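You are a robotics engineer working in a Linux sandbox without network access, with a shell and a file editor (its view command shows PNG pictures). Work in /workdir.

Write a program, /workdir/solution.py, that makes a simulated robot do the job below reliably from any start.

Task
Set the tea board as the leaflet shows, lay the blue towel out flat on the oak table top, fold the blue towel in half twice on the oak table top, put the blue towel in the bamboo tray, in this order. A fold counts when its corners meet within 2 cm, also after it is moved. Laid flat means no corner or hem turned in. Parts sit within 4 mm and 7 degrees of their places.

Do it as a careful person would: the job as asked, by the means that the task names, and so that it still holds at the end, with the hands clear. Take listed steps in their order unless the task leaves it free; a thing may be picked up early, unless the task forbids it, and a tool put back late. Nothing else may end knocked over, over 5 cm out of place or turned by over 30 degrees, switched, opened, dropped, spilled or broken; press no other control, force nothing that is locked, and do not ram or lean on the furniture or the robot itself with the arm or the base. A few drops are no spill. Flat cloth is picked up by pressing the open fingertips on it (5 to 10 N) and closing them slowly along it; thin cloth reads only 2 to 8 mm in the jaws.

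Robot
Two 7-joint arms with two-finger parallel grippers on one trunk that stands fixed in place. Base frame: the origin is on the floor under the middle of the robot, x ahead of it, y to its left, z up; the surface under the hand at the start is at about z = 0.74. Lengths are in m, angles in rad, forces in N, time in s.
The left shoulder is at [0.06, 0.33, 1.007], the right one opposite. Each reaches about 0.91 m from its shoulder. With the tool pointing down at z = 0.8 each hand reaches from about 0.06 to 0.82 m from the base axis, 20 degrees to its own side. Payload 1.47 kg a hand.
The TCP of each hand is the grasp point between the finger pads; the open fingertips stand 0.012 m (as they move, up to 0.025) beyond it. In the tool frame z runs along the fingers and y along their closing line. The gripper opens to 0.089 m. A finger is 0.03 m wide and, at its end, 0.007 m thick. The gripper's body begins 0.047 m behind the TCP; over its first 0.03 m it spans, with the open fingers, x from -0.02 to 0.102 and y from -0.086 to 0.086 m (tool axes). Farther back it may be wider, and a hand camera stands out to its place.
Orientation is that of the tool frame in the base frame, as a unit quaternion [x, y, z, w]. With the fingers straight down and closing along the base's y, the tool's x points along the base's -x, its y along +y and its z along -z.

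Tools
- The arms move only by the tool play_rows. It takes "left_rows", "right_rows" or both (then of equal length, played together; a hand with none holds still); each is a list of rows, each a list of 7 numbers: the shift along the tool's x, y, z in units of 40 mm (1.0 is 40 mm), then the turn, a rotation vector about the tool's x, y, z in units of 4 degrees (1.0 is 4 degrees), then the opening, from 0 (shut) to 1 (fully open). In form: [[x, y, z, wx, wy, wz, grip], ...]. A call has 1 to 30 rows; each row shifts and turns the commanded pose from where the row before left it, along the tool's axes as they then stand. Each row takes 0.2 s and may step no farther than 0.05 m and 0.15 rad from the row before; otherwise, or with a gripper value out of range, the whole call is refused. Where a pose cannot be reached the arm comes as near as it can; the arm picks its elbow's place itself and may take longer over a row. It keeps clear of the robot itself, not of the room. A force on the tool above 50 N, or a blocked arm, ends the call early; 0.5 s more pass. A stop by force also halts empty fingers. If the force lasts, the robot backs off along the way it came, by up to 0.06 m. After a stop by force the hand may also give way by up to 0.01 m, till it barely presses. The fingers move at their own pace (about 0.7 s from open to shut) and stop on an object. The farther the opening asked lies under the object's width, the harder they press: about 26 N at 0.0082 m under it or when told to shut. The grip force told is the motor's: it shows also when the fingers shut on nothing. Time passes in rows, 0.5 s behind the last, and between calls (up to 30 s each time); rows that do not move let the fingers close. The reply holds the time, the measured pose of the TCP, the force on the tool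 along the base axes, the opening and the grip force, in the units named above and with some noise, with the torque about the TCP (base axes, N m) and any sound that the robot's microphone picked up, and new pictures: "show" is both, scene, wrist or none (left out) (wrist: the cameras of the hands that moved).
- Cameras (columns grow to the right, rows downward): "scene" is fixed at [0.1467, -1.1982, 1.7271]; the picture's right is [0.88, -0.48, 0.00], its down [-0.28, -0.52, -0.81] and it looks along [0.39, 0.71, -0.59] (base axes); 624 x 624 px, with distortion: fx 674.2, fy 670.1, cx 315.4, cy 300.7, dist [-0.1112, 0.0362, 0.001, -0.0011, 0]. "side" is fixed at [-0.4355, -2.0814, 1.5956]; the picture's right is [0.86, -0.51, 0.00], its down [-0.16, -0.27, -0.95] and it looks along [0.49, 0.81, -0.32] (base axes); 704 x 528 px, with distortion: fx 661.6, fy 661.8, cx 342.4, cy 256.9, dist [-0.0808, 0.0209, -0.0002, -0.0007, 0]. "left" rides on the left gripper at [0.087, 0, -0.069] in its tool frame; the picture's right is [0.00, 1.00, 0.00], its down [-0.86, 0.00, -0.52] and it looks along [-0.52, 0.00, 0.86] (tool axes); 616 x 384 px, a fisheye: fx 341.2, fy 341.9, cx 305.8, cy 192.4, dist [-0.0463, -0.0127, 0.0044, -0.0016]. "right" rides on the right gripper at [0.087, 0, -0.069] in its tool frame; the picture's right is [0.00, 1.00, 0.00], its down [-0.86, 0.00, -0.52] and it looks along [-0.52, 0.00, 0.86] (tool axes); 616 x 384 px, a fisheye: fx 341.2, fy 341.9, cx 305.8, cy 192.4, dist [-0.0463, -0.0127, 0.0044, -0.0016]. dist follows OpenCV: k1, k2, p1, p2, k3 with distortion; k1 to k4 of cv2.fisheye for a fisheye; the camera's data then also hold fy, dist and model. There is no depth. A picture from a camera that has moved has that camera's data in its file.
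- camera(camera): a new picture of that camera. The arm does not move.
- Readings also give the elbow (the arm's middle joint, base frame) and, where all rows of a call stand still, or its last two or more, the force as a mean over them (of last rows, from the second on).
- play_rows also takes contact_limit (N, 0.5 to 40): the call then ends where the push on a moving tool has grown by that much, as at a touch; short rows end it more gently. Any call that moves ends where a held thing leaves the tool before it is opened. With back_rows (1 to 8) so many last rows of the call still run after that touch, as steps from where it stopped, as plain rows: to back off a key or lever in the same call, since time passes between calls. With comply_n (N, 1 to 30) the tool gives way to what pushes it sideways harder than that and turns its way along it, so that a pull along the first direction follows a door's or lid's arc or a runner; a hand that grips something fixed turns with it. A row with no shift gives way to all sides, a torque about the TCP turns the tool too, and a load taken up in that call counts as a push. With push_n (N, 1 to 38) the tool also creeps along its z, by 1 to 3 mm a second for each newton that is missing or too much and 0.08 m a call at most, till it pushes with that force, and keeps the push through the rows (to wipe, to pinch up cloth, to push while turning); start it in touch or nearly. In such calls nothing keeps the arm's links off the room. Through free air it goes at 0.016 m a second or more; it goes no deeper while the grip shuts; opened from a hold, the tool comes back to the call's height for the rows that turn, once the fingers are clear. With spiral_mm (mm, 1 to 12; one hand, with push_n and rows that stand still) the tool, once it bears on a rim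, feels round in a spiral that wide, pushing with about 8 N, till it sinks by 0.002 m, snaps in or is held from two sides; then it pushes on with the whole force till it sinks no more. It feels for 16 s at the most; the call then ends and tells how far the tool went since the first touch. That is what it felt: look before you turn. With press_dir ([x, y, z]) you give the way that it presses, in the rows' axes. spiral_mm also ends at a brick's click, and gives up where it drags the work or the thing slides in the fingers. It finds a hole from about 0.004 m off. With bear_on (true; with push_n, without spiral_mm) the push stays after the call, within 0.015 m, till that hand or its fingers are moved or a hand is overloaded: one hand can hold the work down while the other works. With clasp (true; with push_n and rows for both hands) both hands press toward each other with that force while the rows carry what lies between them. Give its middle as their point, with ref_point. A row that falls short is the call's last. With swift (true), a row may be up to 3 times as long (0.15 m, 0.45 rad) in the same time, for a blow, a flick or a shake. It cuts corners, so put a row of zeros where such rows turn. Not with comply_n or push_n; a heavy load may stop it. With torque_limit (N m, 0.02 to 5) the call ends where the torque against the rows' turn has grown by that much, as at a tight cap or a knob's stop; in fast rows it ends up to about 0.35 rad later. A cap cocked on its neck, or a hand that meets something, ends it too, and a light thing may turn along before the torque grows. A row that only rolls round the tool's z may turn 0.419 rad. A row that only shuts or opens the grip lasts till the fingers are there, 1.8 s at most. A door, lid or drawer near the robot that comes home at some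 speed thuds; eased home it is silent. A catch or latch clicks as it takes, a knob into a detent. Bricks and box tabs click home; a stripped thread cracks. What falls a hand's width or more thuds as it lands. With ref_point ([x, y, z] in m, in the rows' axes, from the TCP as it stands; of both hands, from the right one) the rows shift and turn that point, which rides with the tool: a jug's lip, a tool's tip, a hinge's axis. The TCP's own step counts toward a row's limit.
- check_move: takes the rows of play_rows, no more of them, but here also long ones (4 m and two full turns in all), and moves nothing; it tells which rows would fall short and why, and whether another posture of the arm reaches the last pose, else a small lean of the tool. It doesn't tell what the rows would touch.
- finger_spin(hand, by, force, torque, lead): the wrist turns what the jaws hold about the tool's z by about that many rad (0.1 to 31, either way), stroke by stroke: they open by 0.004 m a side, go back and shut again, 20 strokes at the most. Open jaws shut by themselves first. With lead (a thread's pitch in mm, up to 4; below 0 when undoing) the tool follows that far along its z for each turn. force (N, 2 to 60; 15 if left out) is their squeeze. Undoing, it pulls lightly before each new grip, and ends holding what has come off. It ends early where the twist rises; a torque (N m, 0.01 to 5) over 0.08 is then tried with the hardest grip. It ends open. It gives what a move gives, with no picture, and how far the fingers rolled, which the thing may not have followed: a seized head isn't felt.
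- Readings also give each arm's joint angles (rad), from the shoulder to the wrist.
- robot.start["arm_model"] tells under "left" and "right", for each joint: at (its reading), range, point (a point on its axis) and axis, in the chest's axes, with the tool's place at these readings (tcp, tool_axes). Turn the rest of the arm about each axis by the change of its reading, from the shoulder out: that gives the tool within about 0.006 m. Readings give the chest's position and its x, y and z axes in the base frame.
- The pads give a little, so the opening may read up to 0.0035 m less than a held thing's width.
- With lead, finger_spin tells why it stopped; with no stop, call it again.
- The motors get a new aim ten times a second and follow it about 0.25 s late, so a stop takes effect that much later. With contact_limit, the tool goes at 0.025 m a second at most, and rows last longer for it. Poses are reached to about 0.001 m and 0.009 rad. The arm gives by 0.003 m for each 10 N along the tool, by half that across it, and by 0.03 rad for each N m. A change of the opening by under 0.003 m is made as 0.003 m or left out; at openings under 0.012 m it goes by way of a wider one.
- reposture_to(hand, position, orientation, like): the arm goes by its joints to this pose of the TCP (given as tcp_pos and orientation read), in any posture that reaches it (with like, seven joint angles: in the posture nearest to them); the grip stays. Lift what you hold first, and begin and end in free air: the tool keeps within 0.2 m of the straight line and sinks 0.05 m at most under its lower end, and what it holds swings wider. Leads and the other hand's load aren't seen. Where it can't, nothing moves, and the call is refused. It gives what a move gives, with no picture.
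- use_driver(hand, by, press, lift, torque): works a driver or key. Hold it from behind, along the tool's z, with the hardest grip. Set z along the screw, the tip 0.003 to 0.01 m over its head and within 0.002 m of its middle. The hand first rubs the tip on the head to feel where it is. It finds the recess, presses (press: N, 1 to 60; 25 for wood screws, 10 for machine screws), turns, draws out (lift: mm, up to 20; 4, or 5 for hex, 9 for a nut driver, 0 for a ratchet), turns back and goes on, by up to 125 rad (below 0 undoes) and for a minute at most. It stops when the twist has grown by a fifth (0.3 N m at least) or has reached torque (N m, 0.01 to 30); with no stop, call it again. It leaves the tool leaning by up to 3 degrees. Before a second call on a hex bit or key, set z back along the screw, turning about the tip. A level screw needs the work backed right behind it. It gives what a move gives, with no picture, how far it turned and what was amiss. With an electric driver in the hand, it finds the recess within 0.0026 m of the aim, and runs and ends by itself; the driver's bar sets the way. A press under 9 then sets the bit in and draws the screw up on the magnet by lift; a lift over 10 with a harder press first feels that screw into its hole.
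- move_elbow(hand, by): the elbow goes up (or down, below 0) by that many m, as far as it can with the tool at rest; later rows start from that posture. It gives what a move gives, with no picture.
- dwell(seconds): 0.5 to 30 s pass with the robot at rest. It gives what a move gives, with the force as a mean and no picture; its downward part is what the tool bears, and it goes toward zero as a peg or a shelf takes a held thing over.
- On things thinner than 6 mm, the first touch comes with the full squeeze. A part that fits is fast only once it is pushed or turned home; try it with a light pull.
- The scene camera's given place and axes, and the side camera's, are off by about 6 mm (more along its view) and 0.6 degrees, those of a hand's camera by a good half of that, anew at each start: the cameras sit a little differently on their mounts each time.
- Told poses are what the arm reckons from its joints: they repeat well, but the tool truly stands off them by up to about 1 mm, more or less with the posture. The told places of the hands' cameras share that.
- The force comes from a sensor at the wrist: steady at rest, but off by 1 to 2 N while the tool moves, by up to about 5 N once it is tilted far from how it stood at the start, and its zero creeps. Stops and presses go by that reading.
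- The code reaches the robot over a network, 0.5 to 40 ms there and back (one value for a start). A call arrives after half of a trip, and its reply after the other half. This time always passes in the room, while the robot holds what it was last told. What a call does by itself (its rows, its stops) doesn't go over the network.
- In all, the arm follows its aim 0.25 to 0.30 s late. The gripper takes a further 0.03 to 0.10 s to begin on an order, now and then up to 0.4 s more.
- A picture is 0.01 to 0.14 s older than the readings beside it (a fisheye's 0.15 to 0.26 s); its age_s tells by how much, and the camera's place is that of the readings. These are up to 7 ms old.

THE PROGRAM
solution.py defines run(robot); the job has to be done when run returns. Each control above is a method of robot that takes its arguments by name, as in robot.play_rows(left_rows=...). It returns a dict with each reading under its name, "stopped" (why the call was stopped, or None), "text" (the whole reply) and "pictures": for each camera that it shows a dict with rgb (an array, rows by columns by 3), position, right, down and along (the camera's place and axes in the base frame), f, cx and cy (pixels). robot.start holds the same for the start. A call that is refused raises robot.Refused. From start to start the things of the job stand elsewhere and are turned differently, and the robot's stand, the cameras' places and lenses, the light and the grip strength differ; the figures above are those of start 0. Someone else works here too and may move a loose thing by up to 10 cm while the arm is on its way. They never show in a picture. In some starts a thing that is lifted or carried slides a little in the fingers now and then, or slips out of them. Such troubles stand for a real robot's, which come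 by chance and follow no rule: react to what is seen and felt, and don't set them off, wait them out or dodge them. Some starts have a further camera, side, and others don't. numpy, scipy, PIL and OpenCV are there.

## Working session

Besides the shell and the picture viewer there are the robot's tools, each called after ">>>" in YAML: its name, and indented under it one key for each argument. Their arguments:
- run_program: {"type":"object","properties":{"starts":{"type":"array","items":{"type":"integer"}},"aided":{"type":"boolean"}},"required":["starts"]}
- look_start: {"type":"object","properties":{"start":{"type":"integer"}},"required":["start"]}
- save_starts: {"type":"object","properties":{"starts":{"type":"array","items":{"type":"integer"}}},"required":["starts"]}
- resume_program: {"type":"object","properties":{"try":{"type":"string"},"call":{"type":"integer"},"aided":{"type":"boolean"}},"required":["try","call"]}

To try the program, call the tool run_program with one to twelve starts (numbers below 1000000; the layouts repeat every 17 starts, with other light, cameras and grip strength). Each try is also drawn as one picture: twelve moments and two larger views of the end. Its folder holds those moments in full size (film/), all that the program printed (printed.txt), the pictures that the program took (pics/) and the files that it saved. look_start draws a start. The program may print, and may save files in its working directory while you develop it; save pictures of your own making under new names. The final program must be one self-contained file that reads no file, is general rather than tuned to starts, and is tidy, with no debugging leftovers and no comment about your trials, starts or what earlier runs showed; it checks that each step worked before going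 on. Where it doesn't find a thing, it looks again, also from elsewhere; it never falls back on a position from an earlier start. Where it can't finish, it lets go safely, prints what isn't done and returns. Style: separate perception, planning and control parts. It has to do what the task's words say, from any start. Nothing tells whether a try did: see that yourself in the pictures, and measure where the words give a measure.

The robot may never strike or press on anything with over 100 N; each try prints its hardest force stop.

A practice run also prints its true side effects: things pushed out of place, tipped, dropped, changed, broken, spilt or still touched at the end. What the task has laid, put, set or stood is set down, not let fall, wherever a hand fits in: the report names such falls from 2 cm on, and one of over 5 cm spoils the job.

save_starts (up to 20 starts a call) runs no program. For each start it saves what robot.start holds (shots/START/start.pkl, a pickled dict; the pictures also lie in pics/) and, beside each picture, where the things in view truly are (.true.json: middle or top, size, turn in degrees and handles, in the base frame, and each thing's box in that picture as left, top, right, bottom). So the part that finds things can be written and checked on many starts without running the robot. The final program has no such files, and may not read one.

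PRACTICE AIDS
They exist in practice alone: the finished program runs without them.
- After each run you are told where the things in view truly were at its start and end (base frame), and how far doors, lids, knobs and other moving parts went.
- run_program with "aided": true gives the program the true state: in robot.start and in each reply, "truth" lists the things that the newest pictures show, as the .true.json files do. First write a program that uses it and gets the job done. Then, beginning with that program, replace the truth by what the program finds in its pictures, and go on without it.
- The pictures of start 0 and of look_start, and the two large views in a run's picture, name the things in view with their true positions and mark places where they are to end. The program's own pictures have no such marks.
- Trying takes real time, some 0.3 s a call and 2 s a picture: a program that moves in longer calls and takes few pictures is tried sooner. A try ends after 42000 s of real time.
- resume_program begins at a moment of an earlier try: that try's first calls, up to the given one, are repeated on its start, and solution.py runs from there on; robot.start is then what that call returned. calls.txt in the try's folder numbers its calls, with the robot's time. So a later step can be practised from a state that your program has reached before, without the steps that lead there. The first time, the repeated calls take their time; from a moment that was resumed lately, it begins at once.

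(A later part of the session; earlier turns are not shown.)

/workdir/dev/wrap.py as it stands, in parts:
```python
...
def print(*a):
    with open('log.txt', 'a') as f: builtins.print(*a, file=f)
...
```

```bash
cd /workdir; for d in runs/050_start* ; do echo $d; grep -E "^    nip|^STOWED" $d/log.txt | cut -c1-62 | tr '\n' ';'; echo; done; echo; for d in runs/047_start* ; do  grep -E "^    nip|^STOWED" $d/log.txt | cut -c1-42 | tr '\n' ';'; echo; done; ls runs/050_start2505/pics runs/047_start2256/pics 2>&1 | head; diff old/parts_047/75_cloth_hands.py parts/75_cloth_hands.py | head -80
```

```text
runs/050_start2486
    nip True {'left': 0.0043} call 227;STOWED True 12.7 call 241 misfit 3.9 open 0.26 top 0.762  d01 ;
runs/050_start2505
    nip False {'left': 0.0064} call 231;    nip True {'left': 0.0045} call 241;STOWED False 32.7 call 247 misfit 14.9 open 0.28 top 0.767  d0;    nip False {'left': 0.0131} call 387;    nip True {'left': 0.0038} call 397;STOWED False 29.1 call 403 misfit 12.4 open 0.27 top 0.763  d0;
runs/050_start2524
    nip True {'left': 0.0058} call 243;STOWED True 13.2 call 257 misfit 3.4 open 0.27 top 0.762  d01 ;
runs/050_start2543
    nip True {'left': 0.0044} call 245;STOWED True 14.9 call 259 misfit 3.0 open 0.26 top 0.760  d01 ;
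runs/050_start2561

runs/050_start2580
    nip True {'left': 0.0048} call 228;STOWED True 12.4 call 242 misfit 3.4 open 0.26 top 0.761  d01 ;    nip False {'left': 0.0063} call 397;    nip True {'left': 0.004} call 407;STOWED False 23.9 call 413 misfit 16.1 open 0.28 top 0.765  d0;
runs/050_start2586
    nip False {'left': 0.0112} call 261;    nip True {'left': 0.004} call 272;STOWED False 34.1 call 278 misfit 14.9 open 0.27 top 0.767  d0;
runs/050_start2602
    nip True {'left': 0.0048} call 240;STOWED True 10.0 call 254 misfit 2.8 open 0.26 top 0.764  d01 ;
runs/050_start2627
    nip False {'left': 0.0112} call 201;    nip True {'left': 0.004} call 211;STOWED False 33.0 call 217 misfit 13.9 open 0.28 top 0.768  d0;
runs/050_start2649
    nip False {'left': 0.0125} call 208;    nip False {'left': 0.0127} call 218;    nip False {'left': 0.0104} call 228;STOWED False 15.6 call 233 misfit 10.4 open 0.25 top 0.757  d0;
runs/050_start2652
    nip True {'left': 0.0044} call 232;STOWED True 11.1 call 246 misfit 2.8 open 0.26 top 0.762  d01 ;    nip False {'left': 0.0024} call 395;    nip True {'left': 0.0032} call 405;STOWED False 36.3 call 411 misfit 16.1 open 0.27 top 0.773  d0;
runs/050_start2685
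    nip True {'left': 0.0035} call 249;STOWED False 34.6 call 255 misfit 13.4 open 0.29 top 0.769  d0;    nip False {'left': 0.0015} call 365;    nip False {'left': 0.0} call 375;    nip False {'left': 0.0} call 385;STOWED False 14.5 call 390 misfit 7.1 open 0.26 top 0.771  d01;

    nip True {'left': 0.0043} call 275;STOWED True 11.5 call 296 misfit 4.7 open ;    nip True {'left': 0.0049} call 412;STOWED True 10.1 call 433 misfit 4.2 open ;

    nip False {'left': 0.0099} call 220;    nip True {'left': 0.0051} call 232;STOWED True 28.1 call 271 misfit 10.4 open;    nip False {'left': 0.0068} call 409;    nip False {'left': 0.0071} call 420;    nip False {'left': 0.002} call 430;STOWED False 46.5 call 435 misfit 7.7 open;
    nip True {'left': 0.0043} call 238;STOWED True 13.6 call 259 misfit 4.9 open ;
    nip True {'left': 0.0043} call 201;STOWED True 8.3 call 222 misfit 3.3 open 0;    nip True {'left': 0.0049} call 360;STOWED True 6.7 call 380 misfit 3.7 open 0;
    nip True {'left': 0.0055} call 226;STOWED True 12.7 call 247 misfit 3.8 open ;


    nip True {'left': 0.0044} call 357;STOWED True 10.7 call 381 misfit 3.1 open ;
    nip True {'left': 0.0044} call 328;STOWED True 12.8 call 349 misfit 5.3 open ;
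    nip True {'left': 0.0043} call 252;STOWED True 13.2 call 291 misfit 4.7 open ;

ls: cannot access 'runs/050_start2505/pics': No such file or directory
ls: cannot access 'runs/047_start2256/pics': No such file or directory
9a10,11
>     ON_EDGE = 0.006         # and the least when cloth stands crosswise between them
>     FIRM = 14.0             # the squeeze of jaws that have come to their end
55a58,60
>         for rise in (0.0055, 0.002, 0.0):           # fingers that drag on the table may not shut until they are eased
>             if min(map(self.arms.squeeze, self.hands)) < self.FIRM:
>                 self.arms.move({hand: [self.arms.pose(hand).shifted(rise * UP)] for hand in self.hands}, speed=0.03, rest=2)
62,65c67,73
<         poses, openings = flip.scoop_poses(self.z), [*np.linspace(flip.OPENING, 0.0, 11), 0.0, 0.0]
<         return (self.arms.go(hand, poses[1], speed=0.08) and self.arms.go(hand, *poses[2:], speed=0.025, contact_limit=6)
<                 and self.arms.glide(hand, [flip.bite(opening, self.z) for opening in openings], openings)
<                 and self.arms.opening(hand) > self.TWO_LAYERS)
---
>         poses = flip.scoop_poses(self.z)
>         if not (self.arms.go(hand, poses[1], speed=0.08) and self.arms.go(hand, *poses[2:], speed=0.025, contact_limit=6)):
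>             return False
>         for again in (False, True):
>             if self.arms.glide(hand, *flip.bite(self.z, again)) and self.arms.opening(hand) < self.ON_EDGE:
>                 return self.arms.opening(hand) > self.TWO_LAYERS
>         return False
77c85
<                 and self.FOUR_LAYERS < self.arms.opening(hand) < 2 * self.FOUR_LAYERS)
---
>                 and self.FOUR_LAYERS < self.arms.opening(hand) < self.ON_EDGE)
```

```bash
cd /workdir; awk '/^FOLD2/{p=1} p{print} /^STOWED/{if(p) exit}' runs/050_start2505/log.txt | cut -c1-330; grep -A1 -E "nip|draw" runs/050_start2505/trace.txt | cut -c1-300 | head -40
```

```text
FOLD2 True 14.5 call 226 misfit 6.1 open 0.26 top 0.765  d01 14 d12 10 d23 11 d30 5 d02 14 d13 13 [[0.327, -0.004, 0.753], [0.333, -0.009, 0.741], [0.323, -0.011, 0.741], [0.325, -0.008, 0.751]]
    still_there True 
    nip False {'left': 0.0064} call 231
   SNAP 3nip pics/270_left.png 0.0064 open 0.25 top 0.764  d01 15 d12 10 d23 11 d30 6 d02 15 d13 13 [[0.326, -0.002, 0.753], [0.333, -0.01, 0.742], [0.323, -0.011, 0.741], [0.324, -0.007, 0.751]]
LOOK call 236 t 432 real 2821 area 0.25 whole 1 open 0 flat 0 sides [146 147 146 150] gaps [2 2 2 3] rag 2 | open 0.26 top 0.762  d01 20 d12 10 d23 16 d30 5 d02 20 d13 16 [[0.325, 0.0, 0.753], [0.331, -0.015, 0.742], [0.321, -0.016, 0.741], [0.324, -0.004, 0.751]]
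    still_there True 
    nip True {'left': 0.0045} call 241
   SNAP 3nip pics/281_left.png 0.0045 open 0.25 top 0.762  d01 20 d12 10 d23 17 d30 5 d02 21 d13 17 [[0.325, 0.001, 0.753], [0.331, -0.015, 0.742], [0.321, -0.016, 0.741], [0.324, -0.003, 0.751]]
    draw True open 0.27 top 0.772  d01 31 d12 5 d23 28 d30 4 d02 32 d13 27 [[0.312, 0.302, 0.759], [0.318, 0.274, 0.747], [0.313, 0.272, 0.747], [0.311, 0.298, 0.758]]
LOOK call 247 t 460 real 3072 area 0.28 whole 1 open 0 flat 0 sides [162 147 160 145] gaps [5 3 3 1] rag 3 | open 0.28 top 0.767  d01 31 d12 5 d23 29 d30 4 d02 33 d13 28 [[0.312, 0.302, 0.76], [0.318, 0.274, 0.747], [0.313, 0.272, 0.747], [0.312, 0.299, 0.758]]
STOWED False 32.7 call 247 misfit 14.9 open 0.28 top 0.767  d01 31 d12 5 d23 29 d30 4 d02 33 d13 28 [[0.312, 0.302, 0.76], [0.318, 0.274, 0.747], [0.313, 0.272, 0.747], [0.312, 0.299, 0.758]]
229 t=414.8 real=2623 g/nip/_call  | l [0.4015, 0.1454, 0.782] F[-0.1, 0.2, 0.2] op0.0400 M[-0.01, -0.03, -0.01] ff0 q 0.5 0.1 -0.2 2.6 1.1 0.6 -0.7
        towel [[0.327, -0.004, 0.753], [0.333, -0.009, 0.741], [0.323, -0.011, 0.741], [0.325, -0.008, 0.751]] open 0.26 top 0.765
230 t=416.8 real=2628 g/nip/_call stopped in row 6 (left hand): the force on the tool changed by as much as was asked; the commanded pose now li | l [0.4014, 0.147, 0.7739] F[-0.2, 0.3, 0.9] op0.0400 M[0.0, -0.06, 0.0] ff0 q 0.5 0.1 -0.2 2.6 1.2 0.6 -0.8
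        towel [[0.327, -0.004, 0.753], [0.333, -0.009, 0.741], [0.323, -0.011, 0.741], [0.325, -0.008, 0.751]] open 0.26 top 0.765
231 t=424.8 real=2774 nip/glide/_call  | l [0.403, 0.1343, 0.7696] F[0.1, 0.7, 7.2] op0.0064 M[-0.07, -0.06, 0.02] ff13 q 0.5 0.2 -0.1 2.6 1.2 0.6 -0.8
        towel [[0.326, -0.002, 0.753], [0.333, -0.01, 0.742], [0.323, -0.011, 0.741], [0.324, -0.007, 0.751]] open 0.25 top 0.764
--
239 t=437.7 real=2834 g/nip/_call  | l [0.4041, 0.1405, 0.7823] F[0.0, 0.3, 0.1] op0.0397 M[-0.01, -0.03, -0.02] ff0 q 0.4 0.1 -0.1 2.6 1.1 0.6 -0.7
        towel [[0.325, 0.0, 0.753], [0.331, -0.015, 0.742], [0.321, -0.016, 0.741], [0.324, -0.004, 0.751]] open 0.26 top 0.762
240 t=439.5 real=2838 g/nip/_call stopped in row 6 (left hand): the force on the tool changed by as much as was asked; the commanded pose now li | l [0.4042, 0.14, 0.7737] F[-0.3, 0.4, 1.0] op0.0397 M[-0.02, -0.03, 0.0] ff0 q 0.4 0.2 -0.1 2.6 1.1 0.6 -0.8
        towel [[0.325, 0.0, 0.753], [0.331, -0.015, 0.742], [0.321, -0.016, 0.741], [0.324, -0.004, 0.751]] open 0.26 top 0.762
241 t=442.8 real=2870 nip/glide/_call  | l [0.4032, 0.1299, 0.7664] F[-0.1, 0.1, 1.3] op0.0045 M[-0.05, -0.03, 0.0] ff28 q 0.4 0.2 -0.1 2.5 1.2 0.6 -0.8
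        towel [[0.325, 0.001, 0.753], [0.331, -0.015, 0.742], [0.321, -0.016, 0.741], [0.324, -0.003, 0.751]] open 0.25 top 0.762
--
243 t=448.2 real=2971 g/draw/_call  | l [0.3788, 0.4319, 0.7818] F[-0.1, 0.4, 0.2] op0.0045 M[-0.05, -0.04, -0.02] ff27 q -0.0 0.1 -0.5 2.5 0.6 0.8 -1.0
        towel [[0.312, 0.302, 0.759], [0.318, 0.274, 0.747], [0.313, 0.272, 0.747], [0.311, 0.298, 0.758]] open 0.27 top 0.772
--
385 t=762.4 real=5795 g/nip/_call  | l [0.3994, 0.1513, 0.782] F[-0.3, 0.4, -0.1] op0.0400 M[-0.04, -0.05, 0.0] ff0 q 0.4 0.1 -0.1 2.6 1.1 0.6 -0.7
        towel [[0.322, -0.004, 0.745], [0.325, 0.006, 0.748], [0.326, -0.001, 0.746], [0.323, -0.002, 0.743]] open 0.26 top 0.763
386 t=764.3 real=5802 g/nip/_call stopped in row 6 (left hand): the force on the tool changed by as much as was asked; the commanded pose now li | l [0.3999, 0.151, 0.7739] F[-0.6, 0.6, 1.0] op0.0400 M[0.01, -0.09, 0.01] ff0 q 0.4 0.1 -0.1 2.6 1.2 0.6 -0.8
        towel [[0.322, -0.004, 0.745], [0.325, 0.006, 0.748], [0.326, -0.001, 0.746], [0.323, -0.002, 0.743]] open 0.26 top 0.763
387 t=767.6 real=5855 nip/glide/_call  | l [0.4016, 0.1401, 0.7681] F[0.7, 0.2, 4.2] op0.0131 M[-0.08, -0.06, 0.03] ff18 q 0.4 0.2 -0.1 2.6 1.2 0.6 -0.8
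        towel [[0.321, -0.004, 0.744], [0.324, 0.008, 0.747], [0.326, 0.003, 0.746], [0.323, -0.001, 0.742]] open 0.25 top 0.763
--
395 t=780.0 real=5912 g/nip/_call  | l [0.4002, 0.1507, 0.7822] F[-0.1, 0.4, 0.2] op0.0397 M[-0.03, -0.04, -0.01] ff0 q 0.4 0.1 -0.1 2.6 1.1 0.6 -0.7
        towel [[0.321, -0.004, 0.745], [0.324, 0.008, 0.747], [0.326, 0.003, 0.746], [0.323, -0.002, 0.742]] open 0.26 top 0.763
396 t=781.9 real=5917 g/nip/_call stopped in row 6 (left hand): the force on the tool changed by as much as was asked; the commanded pose now li | l [0.3989, 0.1491, 0.7737] F[-0.2, 0.1, 0.5] op0.0397 M[0.0, -0.06, 0.01] ff0 q 0.4 0.1 -0.1 2.6 1.2 0.6 -0.8
        towel [[0.321, -0.004, 0.745], [0.324, 0.008, 0.747], [0.326, 0.003, 0.746], [0.323, -0.002, 0.742]] open 0.26 top 0.763
397 t=785.1 real=5943 nip/glide/_call  | l [0.4004, 0.1391, 0.7677] F[0.0, 1.1, 3.6] op0.0038 M[-0.09, -0.04, 0.01] ff27 q 0.4 0.2 -0.1 2.6 1.2 0.6 -0.8
        towel [[0.321, -0.008, 0.745], [0.323, 0.008, 0.749], [0.324, 0.003, 0.748], [0.322, -0.006, 0.743]] open 0.25 top 0.762
--
399 t=790.3 real=6054 g/draw/_call  | l [0.3786, 0.4326, 0.7823] F[-0.4, 0.3, 0.2] op0.0038 M[-0.04, -0.06, 0.0] ff28 q -0.0 0.1 -0.5 2.5 0.6 0.8 -1.0
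        towel [[0.311, 0.273, 0.751], [0.311, 0.302, 0.754], [0.312, 0.297, 0.754], [0.31, 0.276, 0.749]] open 0.26 top 0.768
--
421 t=842.0 real=6538 withdraw/travel/_call  | l [0.36, 0.3283, 1.0399] F[-0.4, 0.2, 0.3] op0.0000 M[-0.01, -0.07, 0.0] ff22 q 0.4 -0.6 -0.3 2.4 -0.2 1.4 -1.0 | r [0.3597, -0.3305, 1.0395] F[0.3, 1.4, 0.5] op0.0890 M[-0.2, 0.06, 0.0] ff0 q 0.3 -0.6 -0.2 2.4 -0.1 1.4 -1.0
        towel [[0.41, -0.002, 0.742], [0.309, -0.184, 0.742], [0.317, -0.207, 0.741], [0.386, -0.015, 0.742]] open 0.33 top 0.770
```

```bash
cd /workdir; cat > dev/nips.py <<'E'
"""first nips: what came before, and the readings"""
import sys, glob, re, json, numpy as np
for run in sys.argv[1:]:
  for d in sorted(glob.glob(f'/workdir/runs/{run}_start*')):
    T = {int(l.split()[0]): l for l in open(d + '/trace.txt') if l[0].isdigit()}
    first = False
    for l in open(d + '/log.txt'):
        if 'come_to_scoop' in l: flip = {k: float(v) for k, v in re.findall(r'(far|over|last_lean|way)=(?:np.float64\()?([-\d.]+)', l)}
        if l.startswith('    scoop'): sc = re.search(r': ([\d.]+)', l).group(1)
        if l.startswith('CORNER 2'): F = np.array(json.loads(re.findall(r'\[\[.*?\]\]', l)[0])); top0 = re.search(r'top (\S+)', l).group(1)
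        if l.startswith('FOLD2'): first = True; top = re.search(r'top (\S+)', l).group(1); C = np.array(json.loads(l[l.rindex('[['):]))
        if l.startswith('    nip') and first:
            first = False; n = int(l.split()[-1])
            g = lambda k: (np.array(json.loads(re.search(r'\| l (\[.*?\])', T[k]).group(1))), json.loads(re.search(r' F(\[.*?\])', T[k]).group(1)), re.search(r'ff(\d+)', T[k]).group(1), float(re.search(r' t=(\S+)', T[k]).group(1)))
            a, b = g(n - 1), g(n)
            low = C[np.argsort(C[:, 2])[:2], 1].mean(); high = C[np.argsort(C[:, 2])[2:], 1].mean(); nose = np.sort(F[:, 1])[2:].mean()
            print(d[-13:], l.split()[1][:1], 'op', re.search(r': ([\d.]+)', l).group(1), 'ff', b[2], 'F', b[1], 'dt %.1f' % (b[3] - a[3]), 'touch z %.4f' % a[0][2], 'stop' if 'stopped' in T[n - 1] else '    ', 'end z %.4f' % b[0][2], '| top', top0, top, 'czmax %.3f' % C[:, 2].max(),
                  'nose-low %.0f nose-high %.0f' % (1000 * (nose - low), 1000 * (nose - high)), 'over %.0f lean %.1f' % (1000 * flip['over'], flip['last_lean']), 'sc', sc)
E
python3 dev/nips.py 047 050
```

```text
047_start2256 T op 0.0043 ff 28 F [0.0, -0.2, 2.7] dt 3.3 touch z 0.7740 stop end z 0.7667 | top 0.758 0.757 czmax 0.749 nose-low 141 nose-high 148 over 25 lean 0.7 sc 0.0027
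047_start2256 T op 0.0049 ff 28 F [-0.3, 0.5, 3.0] dt 3.2 touch z 0.7742 stop end z 0.7668 | top 0.758 0.758 czmax 0.747 nose-low 141 nose-high 149 over 26 lean 0.7 sc 0.0027
047_start2292 F op 0.0099 ff 26 F [-1.5, 1.2, 5.1] dt 3.2 touch z 0.7740 stop end z 0.7687 | top 0.760 0.758 czmax 0.748 nose-low 140 nose-high 147 over 19 lean 0.7 sc 0.0024
047_start2292 F op 0.0068 ff 12 F [-0.8, -0.3, -0.7] dt 7.9 touch z 0.7743 stop end z 0.7670 | top 0.771 0.771 czmax 0.748 nose-low 146 nose-high 144 over 19 lean 0.7 sc 0.0024
047_start2310 T op 0.0043 ff 24 F [0.7, -0.4, 0.9] dt 3.0 touch z 0.7739 stop end z 0.7668 | top 0.758 0.758 czmax 0.750 nose-low 132 nose-high 154 over 21 lean 0.7 sc 0.0029
047_start2328 T op 0.0043 ff 28 F [0.3, 0.5, 0.8] dt 3.2 touch z 0.7738 stop end z 0.7669 | top 0.759 0.759 czmax 0.749 nose-low 139 nose-high 148 over 22 lean 0.7 sc 0.0027
047_start2328 T op 0.0049 ff 18 F [-0.2, 0.2, 2.7] dt 3.2 touch z 0.7741 stop end z 0.7670 | top 0.760 0.758 czmax 0.751 nose-low 135 nose-high 149 over 23 lean 0.7 sc 0.0092
047_start2346 T op 0.0055 ff 6 F [0.0, 0.2, -0.3] dt 7.8 touch z 0.7740 stop end z 0.7665 | top 0.759 0.759 czmax 0.747 nose-low 131 nose-high 149 over 24 lean 0.4 sc 0.0029
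047_start2400 T op 0.0044 ff 27 F [-0.2, 0.3, 0.8] dt 3.3 touch z 0.7736 stop end z 0.7665 | top 0.762 0.759 czmax 0.747 nose-low 137 nose-high 149 over 25 lean 0.6 sc 0.0029
047_start2419 T op 0.0044 ff 28 F [-0.4, -0.8, 3.0] dt 3.3 touch z 0.7743 stop end z 0.7670 | top 0.763 0.763 czmax 0.751 nose-low 144 nose-high 148 over 19 lean 0.7 sc 0.0024
047_start2438 T op 0.0043 ff 28 F [0.0, 0.3, 1.9] dt 3.3 touch z 0.7737 stop end z 0.7665 | top 0.759 0.758 czmax 0.747 nose-low 135 nose-high 155 over 23 lean 0.7 sc 0.0029
050_start2486 T op 0.0043 ff 26 F [-0.6, 0.0, 3.4] dt 3.3 touch z 0.7737 stop end z 0.7666 | top 0.760 0.760 czmax 0.754 nose-low 143 nose-high 152 over 19 lean 0.7 sc 0.0027
050_start2505 F op 0.0064 ff 13 F [0.1, 0.7, 7.2] dt 8.0 touch z 0.7739 stop end z 0.7696 | top 0.765 0.765 czmax 0.753 nose-low 149 nose-high 145 over 22 lean 0.7 sc 0.0032
050_start2505 F op 0.0131 ff 18 F [0.7, 0.2, 4.2] dt 3.3 touch z 0.7739 stop end z 0.7681 | top 0.762 0.763 czmax 0.748 nose-low 147 nose-high 142 over 27 lean 0.7 sc 0.0035
050_start2524 T op 0.0058 ff 6 F [0.0, -0.2, 1.9] dt 7.8 touch z 0.7745 stop end z 0.7673 | top 0.760 0.760 czmax 0.756 nose-low 143 nose-high 149 over 22 lean 0.7 sc 0.0029
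050_start2543 T op 0.0044 ff 20 F [-0.4, -0.6, 3.3] dt 3.3 touch z 0.7736 stop end z 0.7667 | top 0.759 0.759 czmax 0.754 nose-low 144 nose-high 147 over 20 lean 0.7 sc 0.0027
050_start2580 T op 0.0048 ff 20 F [-0.8, -0.5, 3.0] dt 3.1 touch z 0.7735 stop end z 0.7668 | top 0.757 0.758 czmax 0.752 nose-low 146 nose-high 151 over 13 lean 0.6 sc 0.0027
050_start2580 F op 0.0063 ff 16 F [-0.3, 1.3, 6.4] dt 3.1 touch z 0.7735 stop end z 0.7691 | top 0.756 0.755 czmax 0.749 nose-low 149 nose-high 151 over 24 lean 0.7 sc 0.0032
050_start2586 F op 0.0112 ff 23 F [0.6, 1.2, 4.5] dt 3.3 touch z 0.7743 stop end z 0.7683 | top 0.764 0.764 czmax 0.745 nose-low 146 nose-high 148 over 22 lean 0.7 sc 0.0028
050_start2602 T op 0.0048 ff 4 F [-0.9, 0.9, 1.2] dt 7.9 touch z 0.7743 stop end z 0.7673 | top 0.763 0.762 czmax 0.749 nose-low 141 nose-high 150 over 29 lean 0.7 sc 0.0036
050_start2627 F op 0.0112 ff 21 F [-0.9, -0.1, 3.9] dt 3.1 touch z 0.7745 stop end z 0.7680 | top 0.755 0.755 czmax 0.750 nose-low 144 nose-high 146 over 21 lean 0.7 sc 0.0029
050_start2649 F op 0.0125 ff 28 F [-0.3, 0.1, 4.5] dt 3.1 touch z 0.7744 stop end z 0.7685 | top 0.757 0.756 czmax 0.755 nose-low 144 nose-high 142 over 20 lean 0.7 sc 0.0028
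050_start2652 T op 0.0044 ff 17 F [-0.2, -0.5, 2.1] dt 3.1 touch z 0.7739 stop end z 0.7672 | top 0.760 0.760 czmax 0.746 nose-low 141 nose-high 146 over 20 lean 0.5 sc 0.0028
050_start2652 F op 0.0024 ff 10 F [-0.6, 1.3, 4.4] dt 7.8 touch z 0.7740 stop end z 0.7687 | top 0.763 0.758 czmax 0.753 nose-low 140 nose-high 146 over 24 lean 0.5 sc 0.0028
050_start2685 T op 0.0035 ff 28 F [0.4, 1.1, 4.9] dt 3.3 touch z 0.7739 stop end z 0.7683 | top 0.760 0.755 czmax 0.754 nose-low 147 nose-high 144 over 23 lean 0.7 sc 0.0027
050_start2685 F op 0.0015 ff 28 F [0.0, 1.1, 1.7] dt 4.3 touch z 0.7738 stop end z 0.7663 | top 0.771 0.771 czmax 0.751 nose-low 147 nose-high 149 over 22 lean 0.7 sc 0.0027
```

```bash
cd /workdir; diff old/parts_047/44_cloth_plan.py parts/44_cloth_plan.py | sed -n 1,200p | grep -n -A40 "OVERSHOOT" | head -70; ls runs/*/pics -d 2>/dev/null | head; ls /tmp/*.png 2>/dev/null | head
```

```text
87:<     OVERSHOOT = 0.002                   # the upper half slides back a little when it is moved
88----
89->     HELD = 0.003                        # of the end, beyond the fingertips
90-442,444c482,491
91-<     def bite(self, opening, z):
92-<         """The hand as it shuts. The lower finger waits for the upper one, or the end would slide off it."""
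93-<         return self.finger_at(0.0095, np.interp(opening, (0.0, 0.024), (0.0245, 0.0145)), max(opening, 0.003), z)
94----
95->     def bite(self, z, again):
96->         """The poses and openings of the hand as it shuts. The lower finger waits for the upper one, or the end
97->         would slide off it. An end that has stood on edge between them is lifted before they shut again."""
98->         if again:
99->             openings = [0.016, 0.028, 0.028, 0.028, *np.linspace(0.028, 0.0, 6), 0.0, 0.0]
100->             heights = np.interp(range(len(openings)), (1, 3), (0.0245, 0.032))
101->         else:
102->             openings = [*np.linspace(self.OPENING, 0.0, 11), 0.0, 0.0]
103->             heights = np.interp(openings, (0.0, 0.024), (0.0245, 0.0145))
104->         return [self.finger_at(0.0095, height, max(opening, 0.003), z) for opening, height in zip(openings, heights)], openings
105-449c496
106:<         end = self.over - 0.009 - self.far - self.OVERSHOOT
107----
108->         end = self.over - self.HELD - self.far
109-479c526
110-<                        first_lean=float(np.clip((NEAREST + 0.02 - first.min()) / 0.25, 0.0, 0.4)))
111----
112->                        first_lean=cramped_lean(first.min()))
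113-490c537
114-<         right, left = sorted((Hold(cloth.halfway(a, b), angle_of(b - a), 0.044, thickest=0.004)
115----
116->         right, left = sorted((Hold(cloth.halfway(a, b), angle_of(b - a), 0.044, thickest=0.0045)
/tmp/036.png
/tmp/037.png
/tmp/a.png
/tmp/b.png
/tmp/m0.png
/tmp/m1.png
/tmp/m2.png
```

```bash
cd /workdir; cat > dev/flips.py <<'E'
"""second folds: places of the corners along the way, from the far end as measured"""
import sys, glob, re, json, numpy as np
def C(l): return np.array(json.loads(l[l.rindex('[['):]))
for run in sys.argv[1:]:
  for d in sorted(glob.glob(f'/workdir/runs/{run}_start*')):
    st = 0
    for l in open(d + '/log.txt'):
        if l.startswith(('LOOK', 'FOLD1')) and '[[' in l and st < 2: C0 = C(l)
        if 'come_to_scoop True' in l:
            f = {k: float(v) for k, v in re.findall(r'(far|over|last_lean|way)=(?:np.float64\()?([-\d.]+)', l)}
            foot = np.array([float(x) for x in re.search(r'array\(\[(.*?)\]', l).group(1).split(',')]); w = np.array([np.cos(f['way']), np.sin(f['way'])]); st = 1
            s = lambda X: 1000 * ((X[:, :2] - foot) @ w + f['far'])
        if l.startswith('    scoop'): sc = re.search(r': ([\d.]+)', l).group(1)
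        if l.startswith('   SNAP 2scoop') and '[[' in l: C1 = C(l)
        if l.startswith('    turn_over') and st == 1 and '[[' in l: C2 = C(l); st = 2
        if l.startswith('LOOK') and st == 2 and '[[' in l: C3 = C(l); st = 3
        if l.startswith('FOLD2') and st == 3:
            C4 = C(l); st = 4; o = np.argsort(s(C0)); lo, hi = o[:2], o[2:]
            p = lambda X, i: '%3.0f %3.0f' % tuple(s(X)[i])
            z = lambda X, i: '%2.0f %2.0f' % tuple(1000 * (X[i, 2] - .74))
            print(d[-13:-10], d[-4:], 'ov %2.0f len %3.0f ln %.1f sc %.1f' % (1000 * f['over'], 1000 * (f['far'] + f['over']), f['last_lean'], 1000 * float(sc)), '| low', p(C0, lo), '>', p(C3, lo), '| high0', p(C0, hi), 'bit', p(C1, hi), 'held', p(C2, hi), 'z', z(C2, hi), 'free', p(C3, hi), 'z', z(C3, hi), '| o %3.0f' % (s(C3)[lo].mean() - s(C3)[hi].mean()), end=' ')
        elif l.startswith('    nip') and st == 4: print(l.split()[1][0], re.search(r': ([\d.]+)', l).group(1)); st = 0
        elif l.startswith('LAY') and st == 4: print(); st = 0
        elif l.startswith('FOLD2'): st = 0
E
python3 dev/flips.py 047 050
```

```text
047 2256 ov 25 len 291 ln 0.7 sc 2.7 | low   0   1 >   0   2 | high0 283 288 bit 285 291 held  -1  -6 z 20 24 free  -2  -9 z 12 13 | o   7 T 0.0043
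047 2256 ov 26 len 291 ln 0.7 sc 2.7 | low   0   4 >   0   3 | high0 281 287 bit 284 289 held   0 -11 z 21 13 free  -2 -11 z 10  8 | o   8 T 0.0049
047 2292 ov 19 len 287 ln 0.7 sc 2.4 | low  -5  27 >  -5  10 | high0 283 285 bit 286 289 held  -2  -6 z 20 22 free  -2  -6 z 12 11 | o   7 F 0.0099
047 2292 ov 19 len 290 ln 0.7 sc 2.4 | low  -6   2 >  -6   1 | high0 267 275 bit 279 286 held  -8  -3 z  1 13 free  -9  -2 z  1 12 | o   3 F 0.0068
047 2310 ov 21 len 288 ln 0.7 sc 2.9 | low   3   4 >   2   3 | high0 287 290 bit 292 293 held -10  -6 z 25 33 free -16 -14 z 14 14 | o  18 T 0.0043
047 2328 ov 22 len 287 ln 0.7 sc 2.7 | low  -2   3 >  -2   2 | high0 282 284 bit 284 286 held  -4  -6 z 21 22 free  -9  -9 z  9 10 | o   9 T 0.0043
047 2328 ov 23 len 286 ln 0.7 sc 9.2 | low  -0   1 >  -0   1 | high0 286 287 bit 291 291 held  18 -13 z 50 20 free -12 -15 z 14 10 | o  14 T 0.0049
047 2346 ov 24 len 287 ln 0.4 sc 2.9 | low   1   6 >   1   5 | high0 285 289 bit 287 291 held  -0  -4 z 28 30 free  -9 -16 z 10  4 | o  16 T 0.0055
047 2400 ov 25 len 291 ln 0.6 sc 2.9 | low   1   4 >   1   4 | high0 274 280 bit 278 284 held  -2  -9 z 17 23 free  -6 -14 z  9 11 | o  13 T 0.0044
047 2419 ov 19 len 285 ln 0.7 sc 2.4 | low  -5   4 >  -5  -1 | high0 276 284 bit 278 289 held   2 -10 z 17 21 free   1 -13 z 10 12 | o   3 T 0.0044
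047 2438 ov 23 len 291 ln 0.7 sc 2.9 | low  -0   7 >   5   9 | high0 287 290 bit 292 299 held  -5  -8 z 30 33 free -10 -13 z 10  8 | o  18 T 0.0043
047 2457 ov 18 len 284 ln 0.7 sc 11.2 | low  -2   3 >  -2   3 | high0 280 286 bit 285 291 held 129 -14 z 19 30 free 129 -16 z 19 23 | o -56 
050 2486 ov 19 len 286 ln 0.7 sc 2.7 | low   2   6 >   2   3 | high0 287 288 bit 293 294 held   0  -7 z 27 22 free  -4  -9 z 16 17 | o   9 T 0.0043
050 2505 ov 22 len 291 ln 0.7 sc 3.2 | low  -1   1 >  -2  -1 | high0 285 286 bit 290 291 held   3   6 z 22 26 free   1   4 z 11 13 | o  -4 F 0.0064
050 2505 ov 27 len 292 ln 0.7 sc 3.5 | low  -2   0 >   1   3 | high0 278 288 bit 281 290 held  10   1 z 11 12 free  11   3 z 10  8 | o  -5 F 0.0131
050 2524 ov 22 len 289 ln 0.7 sc 2.9 | low   2   3 >   2   3 | high0 284 288 bit 292 292 held   8  -3 z 30 22 free  -1  -7 z 18  9 | o   7 T 0.0058
050 2543 ov 20 len 288 ln 0.7 sc 2.7 | low   3   4 >   3   4 | high0 282 286 bit 289 294 held   5   3 z 23 25 free   2  -0 z 19 19 | o   2 T 0.0044
050 2561 ov 20 len 288 ln 0.7 sc 2.9 | low  -1  33 >  -0  33 | high0 266 272 bit 277 286 held  12   5 z 12 14 free  16  11 z  5  4 | o   3 
050 2580 ov 13 len 280 ln 0.6 sc 2.7 | low  -0   1 >  -1   1 | high0 278 278 bit 289 288 held   1  -1 z 26 22 free  -4  -5 z 15 14 | o   5 T 0.0048
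050 2580 ov 24 len 290 ln 0.7 sc 3.2 | low  -0   1 >  -0   2 | high0 289 291 bit 293 294 held  -0   2 z 23 24 free  -3  -0 z 11 11 | o   3 F 0.0063
050 2586 ov 22 len 286 ln 0.7 sc 2.8 | low  -1   6 >  -1   5 | high0 283 284 bit 283 285 held   3  -4 z 13 16 free   3  -5 z  5  5 | o   3 F 0.0112
050 2602 ov 29 len 283 ln 0.7 sc 3.6 | low   1   4 >   6   9 | high0 283 285 bit 275 279 held  56  43 z 24 25 free   5  -7 z 13  9 | o   8 T 0.0048
050 2627 ov 21 len 288 ln 0.7 sc 2.9 | low   0   6 >  -1   5 | high0 285 285 bit 288 288 held  -1   2 z 15 17 free  -2   2 z  7  8 | o   2 F 0.0112
050 2649 ov 20 len 285 ln 0.7 sc 2.8 | low   1   3 >   1   2 | high0 280 283 bit 284 285 held  10   7 z 24 28 free   3   4 z 15 16 | o  -2 F 0.0125
050 2652 ov 20 len 287 ln 0.5 sc 2.8 | low   1   7 >  -0   5 | high0 280 288 bit 282 290 held   9  -0 z 20 29 free   4  -9 z  6  5 | o   5 T 0.0044
050 2652 ov 24 len 290 ln 0.5 sc 2.8 | low   2   5 >   0   4 | high0 280 287 bit 283 291 held  13  -1 z 19 28 free  12  -4 z 13 19 | o  -2 F 0.0024
050 2685 ov 23 len 289 ln 0.7 sc 2.7 | low  -3   0 >  -3   0 | high0 283 286 bit 286 289 held  21   1 z 34 24 free   6  -2 z 20 16 | o  -4 T 0.0035
050 2685 ov 22 len 289 ln 0.7 sc 2.7 | low   2   3 >   1   3 | high0 284 285 bit 289 290 held   2   3 z 21 23 free  -1  -0 z 13 15 | o   3 F 0.0015
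```

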